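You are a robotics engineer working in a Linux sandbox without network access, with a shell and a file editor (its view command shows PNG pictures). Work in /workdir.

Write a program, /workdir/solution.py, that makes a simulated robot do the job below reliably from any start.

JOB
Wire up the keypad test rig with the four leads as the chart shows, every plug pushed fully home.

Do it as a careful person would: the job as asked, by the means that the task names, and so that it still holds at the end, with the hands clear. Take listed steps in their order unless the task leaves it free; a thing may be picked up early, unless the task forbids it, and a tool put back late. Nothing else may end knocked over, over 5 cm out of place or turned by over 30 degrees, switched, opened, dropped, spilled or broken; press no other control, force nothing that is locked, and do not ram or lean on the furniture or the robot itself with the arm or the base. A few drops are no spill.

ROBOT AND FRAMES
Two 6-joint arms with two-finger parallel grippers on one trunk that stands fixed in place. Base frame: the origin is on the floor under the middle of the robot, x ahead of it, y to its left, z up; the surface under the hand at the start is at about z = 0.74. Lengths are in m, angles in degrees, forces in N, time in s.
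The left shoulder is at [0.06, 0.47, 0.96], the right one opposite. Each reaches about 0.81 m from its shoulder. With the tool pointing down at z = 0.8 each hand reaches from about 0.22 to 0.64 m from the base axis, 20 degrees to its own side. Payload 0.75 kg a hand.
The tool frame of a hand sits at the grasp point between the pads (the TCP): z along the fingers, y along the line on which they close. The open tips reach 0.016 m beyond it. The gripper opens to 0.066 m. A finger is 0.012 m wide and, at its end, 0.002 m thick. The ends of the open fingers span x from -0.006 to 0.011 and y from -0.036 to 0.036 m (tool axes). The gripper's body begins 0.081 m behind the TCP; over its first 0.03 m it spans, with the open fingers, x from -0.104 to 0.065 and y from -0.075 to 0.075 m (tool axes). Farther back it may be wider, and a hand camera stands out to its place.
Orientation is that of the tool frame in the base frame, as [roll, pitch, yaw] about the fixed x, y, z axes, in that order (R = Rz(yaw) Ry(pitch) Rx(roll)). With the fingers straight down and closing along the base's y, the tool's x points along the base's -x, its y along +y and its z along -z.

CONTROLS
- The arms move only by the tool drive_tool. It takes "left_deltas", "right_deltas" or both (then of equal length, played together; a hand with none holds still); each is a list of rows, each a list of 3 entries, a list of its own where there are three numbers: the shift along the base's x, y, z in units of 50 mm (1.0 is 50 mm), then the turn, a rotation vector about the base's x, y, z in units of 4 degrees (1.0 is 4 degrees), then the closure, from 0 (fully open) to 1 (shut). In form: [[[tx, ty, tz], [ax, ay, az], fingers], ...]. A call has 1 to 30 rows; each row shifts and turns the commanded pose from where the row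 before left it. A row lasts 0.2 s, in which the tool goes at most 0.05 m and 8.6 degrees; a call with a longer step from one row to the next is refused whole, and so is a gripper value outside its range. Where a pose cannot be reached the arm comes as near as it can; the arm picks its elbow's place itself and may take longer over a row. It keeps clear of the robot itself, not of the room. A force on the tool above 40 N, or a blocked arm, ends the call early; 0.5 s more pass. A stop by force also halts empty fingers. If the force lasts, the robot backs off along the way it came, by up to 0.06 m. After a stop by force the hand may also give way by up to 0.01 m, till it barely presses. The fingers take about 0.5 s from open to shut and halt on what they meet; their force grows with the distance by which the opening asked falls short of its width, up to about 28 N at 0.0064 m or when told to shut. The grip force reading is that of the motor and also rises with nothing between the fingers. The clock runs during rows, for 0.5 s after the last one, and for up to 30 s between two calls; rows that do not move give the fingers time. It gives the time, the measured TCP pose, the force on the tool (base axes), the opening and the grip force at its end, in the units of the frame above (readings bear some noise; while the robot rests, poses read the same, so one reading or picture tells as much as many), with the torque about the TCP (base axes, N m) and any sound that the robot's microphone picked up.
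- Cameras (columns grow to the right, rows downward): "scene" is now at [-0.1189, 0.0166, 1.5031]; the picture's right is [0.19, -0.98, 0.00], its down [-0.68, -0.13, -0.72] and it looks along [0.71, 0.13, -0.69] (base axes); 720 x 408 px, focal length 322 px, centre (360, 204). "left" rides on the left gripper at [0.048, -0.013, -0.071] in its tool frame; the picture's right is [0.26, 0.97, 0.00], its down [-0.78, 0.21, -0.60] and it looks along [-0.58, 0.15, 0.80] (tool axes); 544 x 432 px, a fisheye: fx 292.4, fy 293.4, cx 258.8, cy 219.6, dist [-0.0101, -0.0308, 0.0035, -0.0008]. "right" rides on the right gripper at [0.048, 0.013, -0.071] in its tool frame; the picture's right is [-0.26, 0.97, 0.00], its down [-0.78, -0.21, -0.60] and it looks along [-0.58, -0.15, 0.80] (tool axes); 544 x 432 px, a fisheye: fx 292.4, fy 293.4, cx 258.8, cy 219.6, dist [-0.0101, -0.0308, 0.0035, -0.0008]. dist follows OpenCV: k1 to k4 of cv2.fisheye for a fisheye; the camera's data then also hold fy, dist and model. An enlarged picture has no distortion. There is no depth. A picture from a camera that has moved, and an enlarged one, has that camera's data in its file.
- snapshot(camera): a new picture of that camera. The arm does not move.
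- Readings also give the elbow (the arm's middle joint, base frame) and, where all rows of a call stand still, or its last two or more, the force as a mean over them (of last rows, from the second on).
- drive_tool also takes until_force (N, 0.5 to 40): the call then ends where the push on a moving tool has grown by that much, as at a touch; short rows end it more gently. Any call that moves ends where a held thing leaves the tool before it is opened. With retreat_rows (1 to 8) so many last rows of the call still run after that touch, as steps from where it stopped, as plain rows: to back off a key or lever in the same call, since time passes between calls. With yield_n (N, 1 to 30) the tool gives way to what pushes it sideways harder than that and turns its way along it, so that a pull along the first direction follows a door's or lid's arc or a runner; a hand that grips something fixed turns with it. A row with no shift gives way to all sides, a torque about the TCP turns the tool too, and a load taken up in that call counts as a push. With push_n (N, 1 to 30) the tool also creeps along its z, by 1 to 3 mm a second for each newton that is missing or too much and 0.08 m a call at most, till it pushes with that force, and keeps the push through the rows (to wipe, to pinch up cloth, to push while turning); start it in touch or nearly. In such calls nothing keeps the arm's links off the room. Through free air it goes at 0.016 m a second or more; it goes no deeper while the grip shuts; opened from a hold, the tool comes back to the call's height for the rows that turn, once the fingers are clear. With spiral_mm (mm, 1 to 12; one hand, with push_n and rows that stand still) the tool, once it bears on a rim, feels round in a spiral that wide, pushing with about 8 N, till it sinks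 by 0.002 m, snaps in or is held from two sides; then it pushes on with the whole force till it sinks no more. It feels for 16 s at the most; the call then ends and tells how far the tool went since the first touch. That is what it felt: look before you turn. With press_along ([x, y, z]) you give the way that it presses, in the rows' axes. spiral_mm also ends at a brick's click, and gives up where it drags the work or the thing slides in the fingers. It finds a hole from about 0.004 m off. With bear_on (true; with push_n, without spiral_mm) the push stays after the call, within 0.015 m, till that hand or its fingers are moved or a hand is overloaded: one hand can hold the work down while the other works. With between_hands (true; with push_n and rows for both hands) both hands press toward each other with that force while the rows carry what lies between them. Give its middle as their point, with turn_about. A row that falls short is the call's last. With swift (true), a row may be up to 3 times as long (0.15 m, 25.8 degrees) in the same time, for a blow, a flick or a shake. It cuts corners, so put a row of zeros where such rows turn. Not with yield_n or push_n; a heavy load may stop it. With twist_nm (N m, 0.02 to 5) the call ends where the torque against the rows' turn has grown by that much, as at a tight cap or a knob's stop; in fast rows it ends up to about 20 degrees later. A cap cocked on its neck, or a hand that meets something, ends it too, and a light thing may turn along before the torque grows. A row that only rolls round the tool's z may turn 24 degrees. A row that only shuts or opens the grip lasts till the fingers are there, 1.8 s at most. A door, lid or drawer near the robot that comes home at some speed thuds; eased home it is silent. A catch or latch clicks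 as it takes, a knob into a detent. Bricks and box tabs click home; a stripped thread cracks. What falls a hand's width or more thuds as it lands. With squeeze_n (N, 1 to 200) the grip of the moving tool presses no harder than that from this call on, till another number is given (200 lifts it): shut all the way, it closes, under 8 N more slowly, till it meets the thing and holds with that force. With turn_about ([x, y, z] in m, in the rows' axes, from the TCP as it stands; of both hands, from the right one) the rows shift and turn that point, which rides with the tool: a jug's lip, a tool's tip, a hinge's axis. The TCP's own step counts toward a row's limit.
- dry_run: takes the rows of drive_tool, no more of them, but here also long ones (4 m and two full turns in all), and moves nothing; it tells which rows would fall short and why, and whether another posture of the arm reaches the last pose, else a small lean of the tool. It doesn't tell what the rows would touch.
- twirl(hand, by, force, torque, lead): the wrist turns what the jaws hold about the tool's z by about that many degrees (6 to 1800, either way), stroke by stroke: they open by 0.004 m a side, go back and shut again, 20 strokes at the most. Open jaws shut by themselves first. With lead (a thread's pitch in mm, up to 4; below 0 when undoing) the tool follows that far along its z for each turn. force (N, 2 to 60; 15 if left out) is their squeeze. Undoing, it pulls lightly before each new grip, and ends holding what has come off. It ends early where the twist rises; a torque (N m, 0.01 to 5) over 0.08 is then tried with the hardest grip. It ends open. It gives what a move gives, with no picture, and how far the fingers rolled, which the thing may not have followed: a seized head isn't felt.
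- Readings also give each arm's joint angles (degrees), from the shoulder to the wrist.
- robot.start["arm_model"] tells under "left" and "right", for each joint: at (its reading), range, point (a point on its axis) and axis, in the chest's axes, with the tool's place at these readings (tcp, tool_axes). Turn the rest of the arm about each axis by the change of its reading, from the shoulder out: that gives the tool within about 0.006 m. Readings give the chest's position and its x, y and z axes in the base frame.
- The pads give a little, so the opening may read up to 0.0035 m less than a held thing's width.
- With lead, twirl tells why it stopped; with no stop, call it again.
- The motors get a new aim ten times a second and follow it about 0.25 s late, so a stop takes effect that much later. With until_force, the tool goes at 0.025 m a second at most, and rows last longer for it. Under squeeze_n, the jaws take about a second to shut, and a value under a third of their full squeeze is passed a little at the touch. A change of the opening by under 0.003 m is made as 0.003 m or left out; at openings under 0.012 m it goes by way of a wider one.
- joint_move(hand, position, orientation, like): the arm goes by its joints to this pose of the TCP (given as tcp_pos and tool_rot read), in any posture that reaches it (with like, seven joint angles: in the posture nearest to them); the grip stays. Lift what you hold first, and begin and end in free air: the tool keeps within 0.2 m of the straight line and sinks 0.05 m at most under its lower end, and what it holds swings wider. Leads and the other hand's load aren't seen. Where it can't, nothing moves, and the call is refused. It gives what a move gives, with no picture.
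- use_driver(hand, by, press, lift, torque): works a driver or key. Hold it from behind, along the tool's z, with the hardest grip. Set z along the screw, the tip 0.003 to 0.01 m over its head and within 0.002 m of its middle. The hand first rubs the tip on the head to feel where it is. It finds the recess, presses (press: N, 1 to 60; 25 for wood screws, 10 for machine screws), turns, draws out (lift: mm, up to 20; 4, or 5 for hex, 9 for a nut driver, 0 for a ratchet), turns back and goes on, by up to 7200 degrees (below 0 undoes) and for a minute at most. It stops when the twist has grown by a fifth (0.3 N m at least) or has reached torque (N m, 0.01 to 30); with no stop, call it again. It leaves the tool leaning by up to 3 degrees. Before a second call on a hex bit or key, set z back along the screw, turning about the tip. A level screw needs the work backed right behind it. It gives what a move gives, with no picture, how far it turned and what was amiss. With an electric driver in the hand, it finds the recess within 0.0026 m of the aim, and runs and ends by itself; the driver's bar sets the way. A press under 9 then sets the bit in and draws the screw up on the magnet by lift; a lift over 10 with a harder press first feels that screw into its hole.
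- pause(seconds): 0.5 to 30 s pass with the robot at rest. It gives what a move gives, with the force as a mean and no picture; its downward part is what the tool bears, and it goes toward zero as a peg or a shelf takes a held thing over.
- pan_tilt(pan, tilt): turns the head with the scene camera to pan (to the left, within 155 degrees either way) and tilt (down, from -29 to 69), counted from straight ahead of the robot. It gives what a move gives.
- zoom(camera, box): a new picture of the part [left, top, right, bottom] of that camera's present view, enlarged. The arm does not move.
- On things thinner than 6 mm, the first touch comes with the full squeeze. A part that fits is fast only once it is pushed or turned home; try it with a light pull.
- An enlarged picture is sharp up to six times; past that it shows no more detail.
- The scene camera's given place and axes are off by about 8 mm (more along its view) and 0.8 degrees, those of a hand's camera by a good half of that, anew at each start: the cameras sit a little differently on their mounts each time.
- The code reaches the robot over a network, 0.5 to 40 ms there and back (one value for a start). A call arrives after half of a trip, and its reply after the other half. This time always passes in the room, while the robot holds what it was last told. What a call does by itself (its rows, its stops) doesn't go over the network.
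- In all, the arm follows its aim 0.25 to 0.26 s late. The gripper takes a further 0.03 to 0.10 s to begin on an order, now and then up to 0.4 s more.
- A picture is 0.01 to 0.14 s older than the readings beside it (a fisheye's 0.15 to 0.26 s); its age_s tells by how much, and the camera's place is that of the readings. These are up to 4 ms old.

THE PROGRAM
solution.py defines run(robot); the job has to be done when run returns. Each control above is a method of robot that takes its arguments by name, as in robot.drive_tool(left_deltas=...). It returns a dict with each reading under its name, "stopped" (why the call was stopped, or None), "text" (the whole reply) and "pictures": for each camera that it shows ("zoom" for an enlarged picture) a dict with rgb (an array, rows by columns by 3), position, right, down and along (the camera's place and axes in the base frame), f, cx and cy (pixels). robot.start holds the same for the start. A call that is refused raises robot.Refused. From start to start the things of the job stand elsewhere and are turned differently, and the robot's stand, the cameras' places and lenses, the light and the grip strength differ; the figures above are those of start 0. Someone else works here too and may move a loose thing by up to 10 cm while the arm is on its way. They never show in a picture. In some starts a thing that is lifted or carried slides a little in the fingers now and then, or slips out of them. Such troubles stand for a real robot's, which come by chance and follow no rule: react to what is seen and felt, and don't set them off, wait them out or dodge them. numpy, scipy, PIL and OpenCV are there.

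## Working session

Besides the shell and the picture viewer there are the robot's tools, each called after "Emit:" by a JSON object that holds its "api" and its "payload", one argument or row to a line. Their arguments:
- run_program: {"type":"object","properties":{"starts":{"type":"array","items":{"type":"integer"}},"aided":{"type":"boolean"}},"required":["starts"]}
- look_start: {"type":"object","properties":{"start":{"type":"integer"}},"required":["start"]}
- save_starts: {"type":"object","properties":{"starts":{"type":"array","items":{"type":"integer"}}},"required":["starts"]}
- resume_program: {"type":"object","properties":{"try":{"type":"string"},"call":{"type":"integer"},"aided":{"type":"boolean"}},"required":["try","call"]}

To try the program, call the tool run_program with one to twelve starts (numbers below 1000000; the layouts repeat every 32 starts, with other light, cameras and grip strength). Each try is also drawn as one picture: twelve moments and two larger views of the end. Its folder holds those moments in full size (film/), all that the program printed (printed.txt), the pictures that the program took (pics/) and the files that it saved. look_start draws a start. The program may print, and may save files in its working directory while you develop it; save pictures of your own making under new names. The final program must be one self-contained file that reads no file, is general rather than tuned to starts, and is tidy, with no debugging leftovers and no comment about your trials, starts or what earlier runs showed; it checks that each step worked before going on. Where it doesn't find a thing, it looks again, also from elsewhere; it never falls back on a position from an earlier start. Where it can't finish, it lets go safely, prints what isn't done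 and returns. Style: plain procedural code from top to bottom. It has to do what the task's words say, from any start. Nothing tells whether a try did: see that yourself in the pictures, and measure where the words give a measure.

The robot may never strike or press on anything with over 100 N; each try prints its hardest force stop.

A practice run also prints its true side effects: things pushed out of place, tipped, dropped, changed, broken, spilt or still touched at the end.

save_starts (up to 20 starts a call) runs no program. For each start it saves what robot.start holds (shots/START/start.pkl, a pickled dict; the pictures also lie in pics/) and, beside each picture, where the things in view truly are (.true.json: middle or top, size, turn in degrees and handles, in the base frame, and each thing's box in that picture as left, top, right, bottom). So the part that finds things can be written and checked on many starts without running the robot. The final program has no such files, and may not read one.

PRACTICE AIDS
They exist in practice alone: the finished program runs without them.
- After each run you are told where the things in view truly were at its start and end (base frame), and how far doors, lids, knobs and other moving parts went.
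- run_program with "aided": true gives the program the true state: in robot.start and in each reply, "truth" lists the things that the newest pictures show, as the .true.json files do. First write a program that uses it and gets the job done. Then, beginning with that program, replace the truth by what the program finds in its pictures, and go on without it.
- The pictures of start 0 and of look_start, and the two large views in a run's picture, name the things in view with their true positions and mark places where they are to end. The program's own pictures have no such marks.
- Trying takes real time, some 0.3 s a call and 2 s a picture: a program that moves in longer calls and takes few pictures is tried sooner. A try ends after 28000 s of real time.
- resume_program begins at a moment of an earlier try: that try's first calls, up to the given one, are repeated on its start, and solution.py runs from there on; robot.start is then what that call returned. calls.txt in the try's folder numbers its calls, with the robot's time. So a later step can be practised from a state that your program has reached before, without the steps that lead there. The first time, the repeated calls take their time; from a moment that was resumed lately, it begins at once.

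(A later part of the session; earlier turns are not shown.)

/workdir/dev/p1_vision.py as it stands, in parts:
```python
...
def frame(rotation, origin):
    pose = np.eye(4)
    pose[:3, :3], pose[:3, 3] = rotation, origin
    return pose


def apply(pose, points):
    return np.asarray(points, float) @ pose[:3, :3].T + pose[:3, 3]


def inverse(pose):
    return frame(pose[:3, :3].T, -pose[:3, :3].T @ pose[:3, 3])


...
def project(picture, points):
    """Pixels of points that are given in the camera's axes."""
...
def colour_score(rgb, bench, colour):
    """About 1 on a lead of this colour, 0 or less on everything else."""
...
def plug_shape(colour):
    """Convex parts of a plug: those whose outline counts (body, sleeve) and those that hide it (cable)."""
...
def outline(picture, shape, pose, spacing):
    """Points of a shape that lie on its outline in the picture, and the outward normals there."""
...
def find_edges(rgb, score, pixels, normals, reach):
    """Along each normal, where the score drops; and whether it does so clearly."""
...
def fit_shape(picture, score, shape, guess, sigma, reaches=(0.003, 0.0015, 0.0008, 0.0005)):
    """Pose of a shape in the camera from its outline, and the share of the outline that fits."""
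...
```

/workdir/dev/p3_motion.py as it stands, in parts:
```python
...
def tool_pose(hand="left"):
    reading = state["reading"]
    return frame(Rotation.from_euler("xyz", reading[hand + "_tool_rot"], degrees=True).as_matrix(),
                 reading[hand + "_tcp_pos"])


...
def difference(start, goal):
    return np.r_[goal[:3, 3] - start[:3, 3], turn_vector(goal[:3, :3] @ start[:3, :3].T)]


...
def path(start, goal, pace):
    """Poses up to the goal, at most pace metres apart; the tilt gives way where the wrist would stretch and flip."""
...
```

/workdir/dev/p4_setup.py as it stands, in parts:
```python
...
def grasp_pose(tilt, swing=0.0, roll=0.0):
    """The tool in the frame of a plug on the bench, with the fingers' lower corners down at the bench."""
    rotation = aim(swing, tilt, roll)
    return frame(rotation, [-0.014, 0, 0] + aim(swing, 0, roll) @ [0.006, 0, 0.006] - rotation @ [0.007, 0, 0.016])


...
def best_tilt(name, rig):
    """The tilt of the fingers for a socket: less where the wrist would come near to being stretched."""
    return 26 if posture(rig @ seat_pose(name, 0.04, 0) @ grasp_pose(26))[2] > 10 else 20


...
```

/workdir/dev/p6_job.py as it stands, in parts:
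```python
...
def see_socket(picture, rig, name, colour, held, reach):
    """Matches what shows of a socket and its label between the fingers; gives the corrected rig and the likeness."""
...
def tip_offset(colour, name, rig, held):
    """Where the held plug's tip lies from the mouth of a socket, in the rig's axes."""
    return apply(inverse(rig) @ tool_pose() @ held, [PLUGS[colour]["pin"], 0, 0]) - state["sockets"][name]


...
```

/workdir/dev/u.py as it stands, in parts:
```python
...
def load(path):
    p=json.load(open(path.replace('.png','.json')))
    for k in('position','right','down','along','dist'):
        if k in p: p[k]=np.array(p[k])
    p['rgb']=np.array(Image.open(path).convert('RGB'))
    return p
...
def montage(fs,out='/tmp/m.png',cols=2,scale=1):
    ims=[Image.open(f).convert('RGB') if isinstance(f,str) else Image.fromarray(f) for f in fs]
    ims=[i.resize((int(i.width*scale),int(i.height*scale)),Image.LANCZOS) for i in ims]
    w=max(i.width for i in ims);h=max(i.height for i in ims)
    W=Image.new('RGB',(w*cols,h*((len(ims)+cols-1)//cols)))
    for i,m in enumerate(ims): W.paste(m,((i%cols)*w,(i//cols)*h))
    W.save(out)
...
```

View /tmp/m.png

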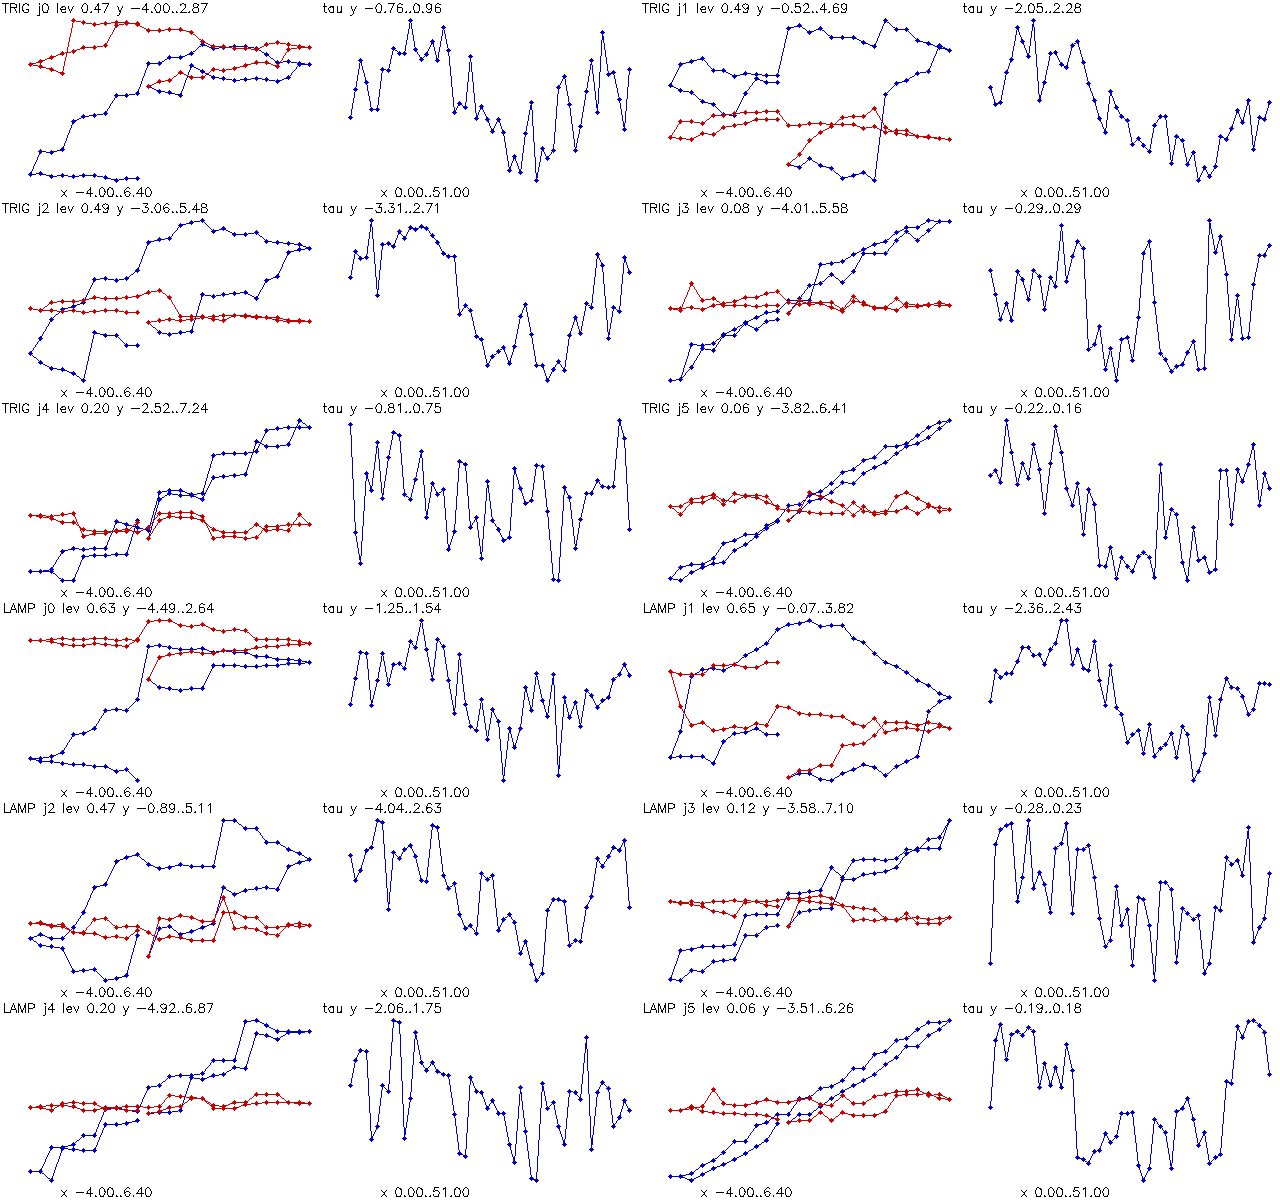

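```bash
cd /workdir/dev; cat > /tmp/a.py <<'E'
import pickle,numpy as np,sys
sys.path.insert(0,'/workdir/dev')
from u import *
from p3_motion import difference
np.set_printoptions(precision=2,suppress=True,linewidth=200,formatter={'float':lambda x:'%6.2f'%x})
D=pickle.load(open('/workdir/runs/029_start0/D.pkl','rb'))
for name,j in(('TRIG',4),('TRIG',0)):
    R=[d for d in D if d[0]==name and d[1]==j]
    M=R[0][5]
    cmd=np.cumsum([d[2] for d in R])
    for c,d in list(zip(cmd,R))[:40]:
        print('%6.2f'%(c*1000),difference(R[0][3],d[3])[:3]*1000,np.linalg.solve(M,difference(R[0][3],d[3]))*1000,d[5].T@d[4])
E
python /tmp/a.py; python -c "
import pickle;S=pickle.load(open('/workdir/shots/0/start.pkl','rb'));m=S['arm_model']['left']
for k in m: print(k,m[k])"
```

```text
  2.00 [  0.00   0.00   0.00] [ -0.00   0.00   0.00  -0.00  -0.00  -0.00] [ -0.45   0.83   1.93   0.23   0.70   0.06]
  4.00 [ -1.40   2.00  -1.00] [  0.33   0.43   1.07   6.54  10.19   2.27] [ -0.05  -0.69  -1.29  -0.20  -0.35  -0.05]
  6.01 [ -1.70   2.30  -1.10] [  0.50   0.36   0.92   9.37  12.65  -0.26] [ -0.06  -1.15  -2.18  -0.34  -0.65  -0.07]
  8.01 [ -1.60   2.20  -1.10] [  0.54   0.67   0.32   9.81  12.89  -0.71] [ -0.16   0.10   0.66  -0.05   0.23  -0.09]
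 10.01 [ -1.60   2.20  -1.10] [  0.54   0.67   0.32   9.81  12.89  -0.71] [  0.02   0.15   0.36  -0.05   0.06  -0.09]
 12.01 [ -1.40   2.00  -1.00] [ -0.00   0.22   1.49   6.89   9.12   0.17] [ -0.14   0.52   1.55   0.05   0.53  -0.09]
 14.02 [ -1.20   3.50  -0.90] [  0.12   0.33   1.01   0.44  16.97   1.38] [  0.05   0.09  -0.13   0.04  -0.01   0.07]
 16.02 [ -1.10   3.60  -0.80] [ -0.24   0.12   0.93   1.00  17.03   0.47] [ -0.29   0.47   0.91   0.11   0.38   0.04]
 18.02 [ -1.10   3.60  -0.80] [  0.17   0.36   0.51   0.24  18.22  -0.08] [ -0.15   0.41   1.77   0.23   0.63   0.03]
 20.02 [ -1.10   3.70  -0.80] [ -0.03   0.22   0.78   0.10  18.03  -0.10] [ -0.30   0.27   1.52   0.13   0.60  -0.00]
 22.03 [ -2.00   5.50  -1.30] [  0.43  -0.00   2.21  -0.27  26.54   7.03] [  0.10   0.37   0.41   0.04   0.02  -0.02]
 24.03 [ -1.60   5.30  -1.10] [  0.31   0.08   1.86  -3.30  25.33   8.12] [  0.26   0.53   0.61   0.17  -0.03   0.07]
 26.03 [ -1.70   5.30  -1.10] [  0.46  -0.09   2.20  -3.60  25.27   8.59] [  0.00  -0.18   0.49   0.09   0.17   0.04]
 28.03 [ -1.70   5.40  -1.10] [  0.26  -0.22   2.46  -3.73  25.09   8.57] [ -0.36   0.34   1.10   0.12   0.44   0.03]
 30.04 [ -2.90   6.60  -1.70] [  0.65  -0.19   2.34   7.03  33.47  -2.80] [  0.46  -0.13  -0.10   0.04  -0.20  -0.00]
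 32.04 [ -2.30   6.30  -1.20] [  0.84  -0.53   2.14   0.31  32.01   1.94] [ -0.41   0.26   0.31  -0.04   0.13  -0.02]
 30.04 [ -2.30   6.30  -1.20] [  0.84  -0.53   2.14   0.31  32.01   1.94] [ -0.02   0.13   0.26   0.07   0.02   0.04]
 28.03 [ -2.30   6.30  -1.20] [  0.84  -0.53   2.14   0.31  32.01   1.94] [  0.06   0.69   0.69   0.12   0.07   0.02]
 26.03 [ -2.20   6.30  -1.20] [  0.69  -0.36   1.80   0.61  32.07   1.48] [ -0.09  -0.61  -1.56  -0.12  -0.51   0.09]
 24.03 [ -2.20   6.20  -1.10] [  0.15  -0.92   2.36   2.22  30.18  -0.45] [  0.14  -0.06  -0.80   0.06  -0.33   0.13]
 22.03 [ -1.30   5.10  -0.70] [  0.25  -0.52   1.80  -5.38  24.34  11.42] [ -0.34   0.58   1.00   0.09   0.35   0.01]
 20.02 [ -1.20   5.00  -0.70] [  0.30  -0.22   1.20  -4.95  24.58  10.97] [  0.27   0.49   1.42   0.28   0.32   0.06]
 18.02 [ -1.30   5.00  -0.70] [  0.46  -0.39   1.54  -5.25  24.52  11.44] [  0.46   0.64   0.02   0.10  -0.30   0.02]
 16.02 [ -1.30   5.00  -0.70] [  0.46  -0.39   1.54  -5.25  24.52  11.44] [  0.22   0.15  -0.14   0.03  -0.20   0.02]
 14.02 [ -1.20   4.90  -0.70] [  0.50  -0.08   0.93  -4.81  24.77  10.99] [  0.18  -0.11  -1.41  -0.05  -0.60   0.10]
 12.01 [ -1.80   2.30  -0.90] [  0.33  -0.52   1.66  10.19  11.91  -2.75] [ -0.45  -0.34   0.06  -0.11   0.15  -0.07]
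 10.01 [ -2.00   2.20  -1.00] [  0.85  -0.48   2.08   9.33  11.80  -1.38] [ -0.10  -0.38  -0.81  -0.16  -0.23  -0.05]
  8.01 [ -2.10   2.40  -1.00] [  0.91  -0.31   0.98  13.28  14.74  -5.25] [  0.17   0.10  -0.77  -0.11  -0.32  -0.04]
  6.01 [ -2.00   2.40  -1.00] [  0.75  -0.14   0.64  13.58  14.80  -5.71] [  0.13  -0.33  -1.15  -0.15  -0.42  -0.03]
  4.00 [ -2.00   2.30  -1.00] [  0.95  -0.00   0.37  13.72  14.98  -5.69] [ -0.02  -0.55  -1.23  -0.13  -0.40   0.02]
  2.00 [ -0.70   0.30  -0.40] [ -0.44  -0.31   0.97   7.45   0.41  -3.99] [ -0.31   0.67   0.78   0.07   0.27   0.04]
  0.00 [ -0.50   0.60  -0.30] [ -0.51  -0.55   1.79   1.74   0.22  -0.20] [  0.28   0.52   0.49   0.13   0.08   0.05]
 -2.00 [ -0.60   0.70  -0.50] [  0.18   0.09   1.58  -0.56   1.86   2.63] [  0.55   0.17   0.17   0.17  -0.06   0.07]
 -4.00 [ -0.60   0.90  -0.50] [  0.08   0.43   0.13   3.68   4.86  -1.68] [  0.02   0.16  -0.07   0.09  -0.04   0.09]
 -6.01 [  0.40  -0.50   0.20] [  0.36   0.05   0.41  -6.77  -3.18  12.88] [ -0.39   0.42   0.84   0.08   0.31   0.04]
 -8.01 [  0.40  -0.50   0.20] [  0.36   0.05   0.41  -6.77  -3.18  12.88] [  0.18   0.82   1.39   0.21   0.30   0.02]
-10.01 [  0.30  -0.60   0.10] [  1.05   0.47   0.07  -7.71  -2.16  15.92] [  0.16  -0.35  -0.44   0.01  -0.14   0.04]
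-12.01 [ -1.20  -1.00  -0.60] [  1.08  -0.04   1.32   9.74  -3.54  -3.00] [  0.48  -0.94  -1.92  -0.23  -0.80  -0.07]
-14.02 [ -1.10  -1.10  -0.50] [  0.39  -0.44   1.55  11.63  -5.37  -5.39] [  0.24  -0.47  -1.90  -0.24  -0.81  -0.05]
-16.02 [ -0.70  -2.20  -0.40] [  0.85   0.41   0.08  11.53  -8.68  -1.93] [  0.10   0.34   0.68   0.12   0.10   0.03]
  0.86 [  0.00   0.00   0.00] [ -0.00   0.00   0.00  -0.00  -0.00  -0.00] [ -0.08  -0.19  -2.71  -0.38  -1.04  -0.05]
  1.72 [  0.20   0.10   0.20] [ -0.19  -0.08  -0.85   0.92   1.38   0.27] [  0.22  -0.23  -3.25  -0.40  -1.33  -0.04]
  2.57 [  0.30   0.10   0.20] [ -0.02   0.30  -1.61   0.90   2.51   1.89] [  0.53  -0.47  -3.21  -0.37  -1.36  -0.05]
  3.43 [  0.70   0.00   0.10] [ -0.46   1.37  -3.21   1.83   2.70   0.50] [  0.29  -0.26  -2.54  -0.27  -1.05  -0.01]
  4.29 [ -0.40  -0.80  -0.40] [ -0.40   1.02  -2.44  16.37  -0.54 -22.00] [  0.00  -0.27  -2.09  -0.33  -0.85  -0.08]
  5.15 [  0.00  -0.70  -0.20] [ -0.72   0.94  -2.43  12.25  -1.10 -21.60] [  0.01   0.19  -1.36  -0.11  -0.58   0.05]
  6.01 [  0.40  -0.70   0.20] [ -0.59   0.67  -3.12   9.13  -0.14 -17.31] [  0.43   0.55  -1.08  -0.02  -0.69   0.05]
  6.87 [  0.40  -0.60   0.20] [ -0.79   0.54  -2.85   8.99  -0.33 -17.32] [  0.42   0.29  -1.90  -0.08  -0.94   0.08]
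  7.72 [  0.50  -0.60   0.20] [ -0.95   0.71  -3.18   9.29  -0.28 -17.78] [  0.66   0.56  -1.50  -0.01  -0.87   0.08]
  8.58 [  0.60  -0.70   0.20] [ -0.91   1.01  -3.79   9.72  -0.04 -18.23] [  0.61   0.25  -1.59   0.00  -0.84   0.11]
  9.44 [  0.70  -0.80   0.30] [ -0.87   1.07  -4.41  10.55   0.39 -19.11] [  0.60   0.27  -1.70  -0.01  -0.89   0.11]
 10.30 [  0.70  -0.80   0.30] [ -0.21   1.49  -5.25   9.92   2.55 -14.96] [  0.96   0.68  -0.69   0.09  -0.61   0.06]
 11.16 [  0.60  -0.60   0.30] [  0.29   1.50  -5.23   8.34   4.39 -13.08] [  0.65   0.09  -2.31  -0.09  -1.14   0.09]
 12.02 [  1.10  -1.10   0.50] [  0.79   1.82  -5.18   0.38   1.74 -11.36] [  0.54   0.53  -0.78   0.04  -0.68   0.05]
 12.87 [  0.90  -1.60   0.50] [  1.78   1.94  -5.42   0.78   1.49 -12.42] [  0.60   0.56  -0.67   0.08  -0.58   0.07]
 13.73 [  0.90  -1.60   0.50] [  1.78   1.94  -5.42   0.78   1.49 -12.42] [  0.73   0.20  -0.91   0.09  -0.65   0.10]
 12.87 [  0.90  -1.70   0.50] [  1.98   2.08  -5.69   0.92   1.68 -12.41] [  0.53  -0.09  -1.19  -0.03  -0.66   0.04]
 12.02 [  0.90  -1.80   0.60] [  2.19   1.97  -5.97   1.45   2.06 -12.82] [  0.89   0.18  -0.95   0.07  -0.69   0.08]
 11.16 [  1.00  -1.80   0.60] [  2.03   2.14  -6.31   1.75   2.11 -13.29] [  0.63   0.67  -0.72   0.11  -0.63   0.09]
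 10.30 [  0.80  -2.10   0.40] [  1.69   2.39  -6.70   7.77   0.90 -16.07] [ -0.03  -0.37  -1.08  -0.20  -0.35  -0.07]
  9.44 [  0.50  -2.20   0.30] [  1.12   1.94  -6.22  13.58  -0.56 -18.81] [  0.07  -0.55  -1.40  -0.22  -0.46  -0.07]
  8.58 [  0.50  -2.30   0.30] [  1.32   2.07  -6.49  13.72  -0.37 -18.80] [  0.02  -0.48  -1.42  -0.22  -0.44  -0.05]
  7.72 [  0.50  -2.30   0.30] [  1.32   2.07  -6.49  13.72  -0.37 -18.80] [  0.57   0.33  -0.38  -0.06  -0.43  -0.11]
  6.87 [  0.60  -2.30   0.30] [  1.23   2.27  -6.83  13.65  -0.20 -21.95] [ -0.10  -0.80  -1.73  -0.25  -0.61  -0.03]
  6.01 [  0.60  -2.30   0.30] [  1.56   2.48  -7.25  13.33   0.88 -19.87] [  0.03   0.14  -1.31  -0.16  -0.68  -0.03]
  5.15 [  0.70  -2.50   0.40] [  0.74   2.01  -6.87  15.64  -1.85 -24.28] [ -0.11  -0.12  -0.64  -0.15  -0.29  -0.06]
  4.29 [  1.20  -2.40   0.40] [  2.01   3.29  -7.72   4.16   0.47  -9.38] [ -0.23   0.49  -0.96  -0.12  -0.46   0.03]
  3.43 [  1.40  -2.30   0.50] [  1.93   3.09  -7.01  -0.57  -0.51  -4.95] [ -0.11   0.23  -0.34  -0.03  -0.16   0.03]
  2.57 [  1.40  -2.30   0.50] [  1.93   3.09  -7.01  -0.57  -0.51  -4.95] [ -0.25   0.72   0.39   0.00   0.04  -0.02]
  1.72 [  1.50  -2.10   0.40] [  1.37   3.24  -6.80  -0.94  -1.03  -5.01] [ -0.65   0.55   0.67  -0.04   0.28  -0.03]
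  0.86 [  1.50  -2.10   0.40] [  1.37   3.24  -6.80  -0.94  -1.03  -5.01] [ -0.51   0.34   0.12  -0.01   0.04   0.04]
  0.00 [  2.40  -1.10   0.50] [ -1.42   3.59  -8.00   0.12  -0.09  -5.59] [ -0.68   0.25  -0.59  -0.17  -0.19  -0.02]
 -0.86 [  2.50  -1.10   0.50] [ -1.58   3.76  -8.34   0.41  -0.04  -6.05] [ -0.26  -0.28  -0.66  -0.11  -0.23   0.00]
 -1.72 [  2.50  -1.10   0.50] [ -1.58   3.76  -8.34   0.41  -0.04  -6.05] [  0.08   0.11  -0.58  -0.07  -0.36  -0.02]
 -2.57 [  2.90  -0.40   0.50] [ -4.03   3.25  -7.37   1.32  -2.33  -7.38] [ -0.76  -0.28  -0.71  -0.21  -0.11  -0.04]
 -3.43 [  2.90  -0.30   0.50] [ -4.23   3.12  -7.10   1.18  -2.52  -7.40] [ -0.42  -0.05  -0.75  -0.15  -0.26  -0.02]
 -4.29 [  3.00  -0.30   0.50] [ -4.39   3.29  -7.44   1.48  -2.47  -7.86] [ -0.52   0.05  -0.43  -0.18  -0.12  -0.07]
 -5.15 [  3.20  -0.20   0.50] [ -5.32   3.25  -7.42   2.60  -3.75  -8.16] [ -0.44  -0.03   0.27  -0.13   0.18  -0.10]
 -6.01 [  1.90   2.00  -0.10] [ -5.94   2.77  -7.34  16.36   8.03 -16.95] [  0.24  -0.38  -2.76  -0.33  -1.12  -0.04]
 -6.87 [  2.10   2.00  -0.10] [ -6.26   3.11  -8.02  16.95   8.13 -17.87] [  0.36  -0.56  -2.73  -0.33  -1.08  -0.05]
at [37.76, -4.45, 0.0, 92.62, 0.02, 93.03, 37.62]
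range [[-175.0, 175.0], [-104.0, 70.0], [0.0, 0.0], [2.0, 178.0], [-175.0, 175.0], [-105.0, 126.0], [-175.0, 175.0]]
point [[0.06, 0.47, -0.048], [0.06, 0.47, 0.0], [0.06, 0.47, 0.0], [0.0885, 0.4479, 0.3037], [0.2466, 0.3255, 0.3101], [0.3256, 0.2643, 0.3133], [0.3238, 0.2656, 0.2085]]
axis [[0.0, 0.0, -1.0], [0.6124, 0.7906, 0.0], [0.0, 0.0, 0.0], [0.6124, 0.7906, 0.0], [-0.7902, 0.612, -0.0318], [0.6124, 0.7906, -0.0003], [0.0168, -0.0127, 0.9998]]
slides [False, False, False, False, False, False, False]
tcp [0.3223, 0.2668, 0.1136]
tool_axes [[-0.9999, 0.0016, 0.016], [0.0018, 0.9999, 0.0126], [-0.016, 0.0127, -0.9998]]
```

```bash
cd /workdir/dev; python -c "
from u import *
R='/workdir/runs/028_start0/'
montage([R+'d%03d.jpg'%i for i in (21,29,47,92)],cols=2,scale=.9)"; grep -n '#09[0-2]' ../runs/028_start0/log.txt; cat viz.py
```

```text
394: 429.5 #090 plug blue 0.83
399: 431.6 #091 plug blue 0.88
403: 432.7 #092 plug blue 0.86
import sys;sys.path.insert(0,'/workdir/dev')
from u import load,montage,Image
import p1_vision as V, numpy as np, cv2
np.set_printoptions(precision=2,suppress=True,linewidth=200)
def draw(p,shape,pose,im=None,col=(255,0,255),marks=()):
    im=p['rgb'].copy() if im is None else im
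    if isinstance(shape,str): marks=([V.PLUGS[shape]['pin'],0,0],);shape=V.plug_shape(shape)
    pts,n=V.outline(p,shape,pose,5)
    for q in V.project(p,V.apply(pose,pts)): cv2.circle(im,(int(round(q[0])),int(round(q[1]))),1,col,-1)
    for X in marks:
        q=V.project(p,V.apply(pose,X));cv2.drawMarker(im,(int(round(q[0])),int(round(q[1]))),col,cv2.MARKER_CROSS,12)
    return im
```

View /tmp/m.png

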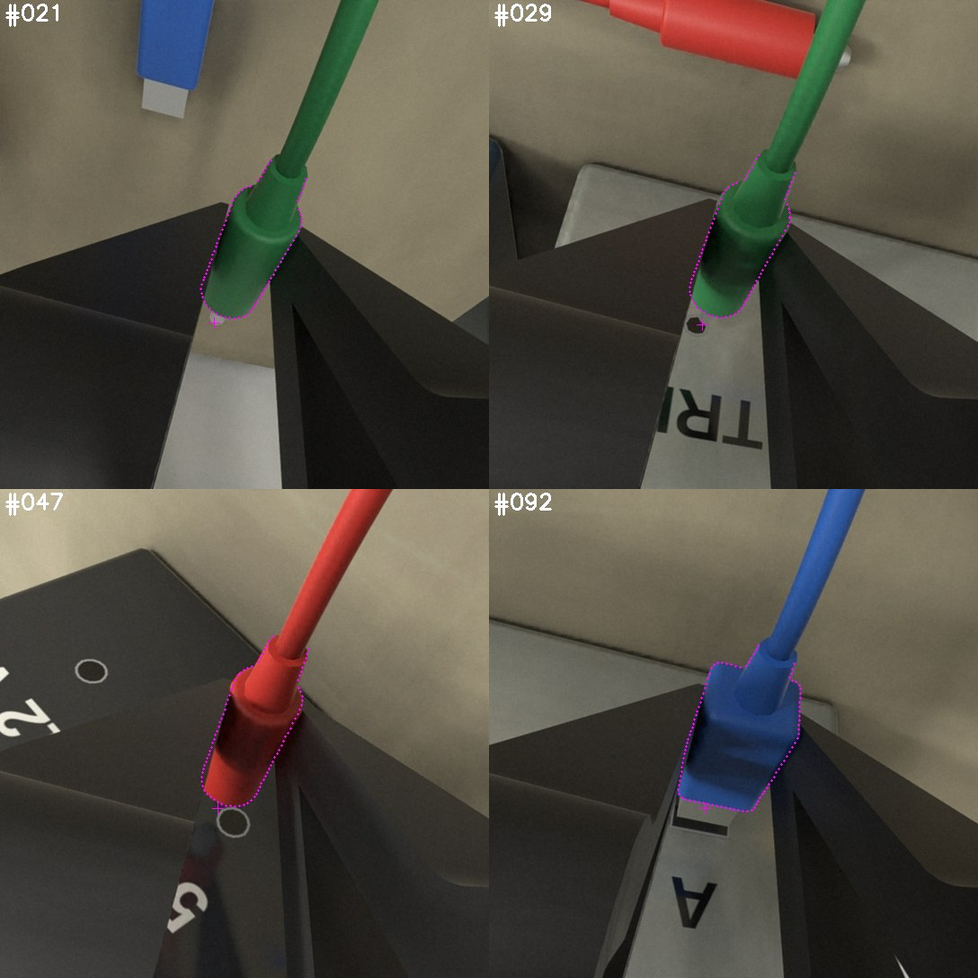

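```bash
cd /workdir/dev; cat > ev.py <<'E'
import glob,pickle,re,sys
from p6_job import *
import p6_job as J
np.set_printoptions(precision=1,suppress=True,linewidth=200,formatter={'float':lambda x:'%5.1f'%x})
def setup(run):
    state.update(pickle.load(open(sorted(glob.glob(run+'/s*.pkl'))[0],'rb'))[0])
def set_tool(T,gap):
    state['reading']=dict(state['reading'],left_tcp_pos=T[:3,3],left_tool_rot=Rotation.from_matrix(T[:3,:3]).as_euler('xyz',degrees=True),left_finger_gap=gap)
def looks(run):
    setup(run)
    for f in sorted(glob.glob(run+'/k*.pkl')):
        (picture,rig,name,colour,held,camera,gap),true=pickle.load(open(f,'rb'))
        set_tool(camera@state['mount'],gap)
        yield int(f[-7:-4]),picture,rig,name,colour,held,true
def eul(T): return np.r_[T[:3,3]*1000,Rotation.from_matrix(T[:3,:3]).as_euler('xyz',degrees=True)]
E
cat > /tmp/a.py <<'E'
import sys;sys.path.insert(0,'/workdir/dev')
from ev import *
for run in ('028_start0','028_start3'):
  last=None
  for n,picture,rig,name,colour,held,true in looks('/workdir/runs/'+run):
    if true is None or abs(true[3])>20: continue
    first=last!=(name,n-1);last=(name,n)
    if not(first or -16<true[0]<-11): continue
    tilt=best_tilt(name,state['rig']);G=grasp_pose(tilt)
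    score=colour_score(picture['rgb'],state['bench']['left'],colour)
    out=[]
    for sig in ([.001,.001,.02,.004,.001,.0001],[.03,.2,.05,.01,.003,.01]):
        g=inverse(G)@frame(np.eye(3),[(G@held)[0,3],0,0])
        pose,share=fit_shape(picture,score,plug_shape(colour),state['mount']@g,np.array(sig))
        h=inverse(state['mount'])@pose
        r,lk=see_socket(picture,rig,name,colour,h,20)
        P=eul(inverse(r)@tool_pose()@h)
        out+=['|%.2f'%share,eul(G@h)[[0,2,4]],'%.2f'%lk,np.r_[tip_offset(colour,name,r,h)*1000-true[:3],P[4]-(90-true[4]),P[5]-true[3]]]
    print(n,name.ljust(5),'%3.0f'%true[0],*out)
E
python /tmp/a.py; grep -e down ../runs/028_start3/log.txt | head -8 | cut -c1-100
```

```text
22 TRIG  -48 |0.72 [  0.2   0.0  -0.0] 0.81 [  1.1   0.4  -0.6  -0.1   0.2] |0.75 [  0.9   0.2  -2.2] 0.81 [  1.7  -0.3   0.1  -2.3  -1.0]
27 TRIG  -13 |0.70 [  0.7   0.0  -0.0] 0.84 [  3.7   0.6  -0.8  -1.1  -0.2] |0.73 [  1.4  -0.1  -2.6] 0.84 [  4.4   0.4  -0.3  -3.7  -0.9]
40 5 V   -49 |0.74 [  2.4   0.0  -0.0] 0.16 [  1.4  -5.8   6.7   0.3  -0.8] |0.74 [  4.3  -0.7  -3.6] 0.16 [  3.4  -5.8   6.5  -2.9   0.9]
45 5 V   -14 |0.59 [  2.6  -0.0  -0.0] 0.36 [  2.6   0.9  -2.0   2.0   1.2] |0.67 [  4.3  -0.6  -4.0] 0.34 [  4.3  -0.3  -1.0  -3.0   1.6]
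53 5 V   -12 |0.58 [  2.5  -0.0  -0.0] 0.19 [  2.7   1.0  -2.5   2.6   1.7] |0.66 [  4.2  -0.4  -4.6] 0.20 [  4.4  -0.1  -1.2  -3.0   2.2]
69 5 V   -12 |0.62 [  2.2  -0.0  -0.0] 0.20 [  2.1   0.1  -2.2   2.8   0.4] |0.70 [  4.3  -0.4  -5.5] 0.17 [  4.2  -0.7  -0.9  -3.3   1.7]
77 5 V   -13 |0.63 [  2.1  -0.0  -0.0] 0.24 [  2.8  -0.4  -1.7   2.5   0.5] |0.69 [  4.2  -0.3  -5.6] 0.23 [  4.9  -1.1  -0.3  -3.8   1.8]
85 A     -46 |0.72 [  0.6   0.1  -0.0] 0.82 [  1.0   1.0   0.2   2.7  -0.2] |0.88 [  0.5   0.8  -1.8] 0.82 [  0.9   0.6   1.3   0.9  -0.9]
89 A     -15 |0.70 [  0.6   0.0  -0.0] 0.76 [  2.4   0.5  -1.6   3.0  -0.2] |0.88 [  0.5   0.8  -1.8] 0.76 [  2.3   0.3  -0.5   1.2  -0.6]
98 COLS  -50 |0.74 [  1.2   0.0  -0.0] 0.84 [  2.2  -0.0  -0.4   1.7   1.4] |0.75 [  1.7   0.4  -2.5] 0.84 [  2.7  -0.2   0.4  -0.8   0.7]
103 COLS  -12 |0.66 [  1.2   0.0  -0.0] 0.82 [  2.2   1.3  -1.8   2.2   1.3] |0.80 [  1.6   0.5  -2.6] 0.83 [  2.7   0.9  -0.9  -0.4   0.3]
111 ROWS  -49 |0.87 [  1.7   0.0  -0.0] 0.81 [  0.5   0.2   0.4   0.9  -0.3] |0.96 [  2.6  -0.2  -1.8] 0.81 [  1.4   0.5   0.5  -0.8  -0.3]
115 ROWS  -15 |0.83 [  1.6   0.0  -0.0] 0.83 [  1.4   0.4  -0.7   0.9   0.7] |0.97 [  2.2  -0.1  -1.4] 0.83 [  2.0   0.8  -0.6  -0.4   0.8]
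116 ROWS  -12 |0.85 [  1.6   0.0  -0.0] 0.80 [  1.6   0.1  -0.3   1.0   0.6] |0.97 [  2.2  -0.0  -1.5] 0.80 [  2.2   0.4  -0.1  -0.5   0.8]
123 ROWS  -15 |0.84 [  1.7   0.1  -0.0] 0.81 [  1.3   0.1  -0.6   1.7   0.7] |0.95 [  2.3   0.0  -2.0] 0.81 [  1.9   0.4  -0.2  -0.2   0.7]
131 ROWS  -15 |0.83 [  1.5   0.0  -0.0] 0.83 [  1.8   0.8  -0.8   2.0   1.1] |0.97 [  2.2   0.3  -2.5] 0.83 [  2.5   0.9  -0.1  -0.4   1.0]
132 ROWS  -12 |0.81 [  1.5   0.0  -0.0] 0.82 [  1.7   0.8  -1.9   2.6   0.4] |0.92 [  2.4   0.2  -3.0] 0.82 [  2.6   1.1  -1.1  -0.3   0.3]
140 ROWS  -13 |0.78 [  1.3   0.0  -0.0] 0.79 [  2.7   1.0  -2.5   3.8   1.0] |0.93 [  2.1   0.8  -4.2] 0.79 [  3.6   0.9  -0.8  -0.4   0.3]
22 TRIG  -47 |0.84 [ -0.2  -0.0   0.0] 0.79 [  0.2  -0.2   1.5  -1.6  -0.1] |0.81 [  0.4  -0.6   0.2] 0.79 [  0.8  -0.3   0.9  -1.4  -0.3]
27 TRIG  -13 |0.77 [ -0.2  -0.1   0.0] 0.84 [  2.2  -0.5   0.5  -1.5  -0.2] |0.79 [  1.6  -1.3  -1.3] 0.84 [  4.0  -0.3  -0.4  -2.9  -0.3]
35 START -48 |0.80 [ -5.1  -0.1   0.0] 0.72 [  0.9   0.2   1.3  -2.4   0.2] |0.85 [ -4.6  -0.8   0.9] 0.72 [  1.4  -0.0   0.4  -1.5  -0.2]
39 START -15 |0.79 [ -5.2  -0.0   0.0] 0.72 [  1.0   1.5   1.2  -2.7   1.6] |0.84 [ -5.6  -0.4   2.2] 0.72 [  0.6   1.0   0.3  -0.6   1.3]
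48 LAMP  -51 |0.67 [ -2.6  -0.0  -0.0] 0.72 [ -1.1   1.4   1.9  -0.5   2.4] |0.78 [  0.5  -2.4  -1.7] 0.72 [  2.0   0.6  -0.2  -2.2   0.2]
61 LAMP  -13 |0.70 [-14.1  -0.0  -0.0] 0.56 [  3.2   1.3  -6.1   8.3   3.0] |0.92 [-13.3   2.5 -11.6] 0.60 [  4.8   0.7  -1.7  -3.2   1.1]
69 LAMP  -14 |0.74 [-14.7  -0.0  -0.0] 0.58 [  2.6   1.4  -6.0   8.1   2.6] |0.91 [-13.4   2.6 -11.5] 0.61 [  4.6   0.9  -1.6  -3.5   1.0]
77 LAMP  -13 |0.77 [-14.8  -0.0  -0.0] 0.60 [  1.9   1.4  -5.9   8.3   2.9] |0.91 [-13.3   2.5 -11.7] 0.65 [  4.2   0.8  -1.7  -3.4   1.1]
85 LAMP  -14 |0.76 [-14.8  -0.0  -0.0] 0.59 [  3.0   1.6  -5.7   8.4   3.2] |0.91 [-13.4   2.5 -11.8] 0.62 [  5.2   1.1  -1.4  -3.3   1.4]
93 ROWS  -49 |0.85 [ -5.5  -0.1   0.0] 0.67 [ -0.2   0.0   0.5   0.9   1.3] |0.87 [ -4.2  -0.9  -0.8] 0.67 [  1.1   0.1  -0.1   0.2   1.1]
97 ROWS  -15 |0.90 [ -5.5  -0.1   0.0] 0.69 [  0.8   0.6  -0.7   0.8   1.1] |0.93 [ -4.4  -0.9  -0.7] 0.69 [  2.0   0.7  -1.3   0.0   0.9]
98 ROWS  -11 |0.88 [ -5.6  -0.1   0.0] 0.66 [  1.2   0.3  -0.4   0.8   1.0] |0.91 [ -4.5  -0.8  -0.7] 0.66 [  2.3   0.5  -0.9   0.1   0.9]
114 COLS  -47 |0.61 [ -5.9  -0.1  -0.0] 0.68 [ -0.5   0.3   2.8  -0.7   0.3] |0.88 [ -4.7  -2.0   1.6] 0.68 [  0.7   0.2   0.5   0.9  -0.0]
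118 COLS  -14 |0.56 [ -6.1  -0.1  -0.0] 0.69 [ -0.1   0.0   2.2  -1.2   1.1] |0.83 [ -4.9  -1.9   1.7] 0.68 [  1.2  -0.1   0.1   0.5   0.8]
  61.6    down [ 0.74 -0.75  1.13] mm [-0.45  0.1   0.25] deg [-0.2  0.   7.9]
 127.6    down [3.23 1.64 1.43] mm [ 0.06 -0.73  0.46] deg [-5.1  7.7  6.7]
 195.0    down [ 1.52 -1.13  3.46] mm [-0.29 -0.08 -0.21] deg [-1.9  0.6  7.3]
 389.7    down [2.17 1.83 3.05] mm [ 0.01 -0.31  0.06] deg [-8.4 14.1  6.8]
 516.6    down [4.06 0.99 4.03] mm [ 0.06 -1.5   0.18] deg [-6.3  8.8 10.7]
 620.0    down [-0.51 -2.08  1.8 ] mm [-0.21 -0.24 -0.02] deg [-1.4 -1.5 11.1]
```

```bash
cd /workdir/dev; cat > /tmp/a.py <<'E'
import sys;sys.path.insert(0,'/workdir/dev')
from ev import *
from u import montage
ims=[]
for run,ns in (('028_start0',(22,27,45)),('028_start3',(27,48,39))):
  for n,picture,rig,name,colour,held,true in looks('/workdir/runs/'+run):
    if n not in ns: continue
    pose=state['mount']@held
    score=cv2.GaussianBlur(colour_score(picture['rgb'],state['bench']['left'],colour),(0,0),.8)
    rgb=cv2.GaussianBlur(picture["rgb"].astype(np.float32), (0, 0), 0.8)
    pts,nor=outline(picture,plug_shape(colour),pose,4)
    px=project(picture,apply(pose,pts))
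    found,clear=find_edges(rgb,score,px,nor,5)
    c=px.mean(0).astype(int);x0,y0=c-[80,115]
    im=(255*(picture['rgb'][y0:y0+230,x0:x0+160]/255)**.65).astype(np.uint8)
    im=cv2.resize(im,None,fx=3,fy=3,interpolation=cv2.INTER_CUBIC)
    for p,f,k in zip(px,found,clear):
        cv2.circle(im,tuple(((p-[x0,y0]+.5)*3).astype(int)),1,(255,0,255),-1)
        if k: cv2.circle(im,tuple(((f-[x0,y0]+.5)*3).astype(int)),1,(255,255,0),-1)
    ims.append(im)
montage(ims,cols=3,scale=.9)
E
python /tmp/a.py
```

```text
(no output)
```

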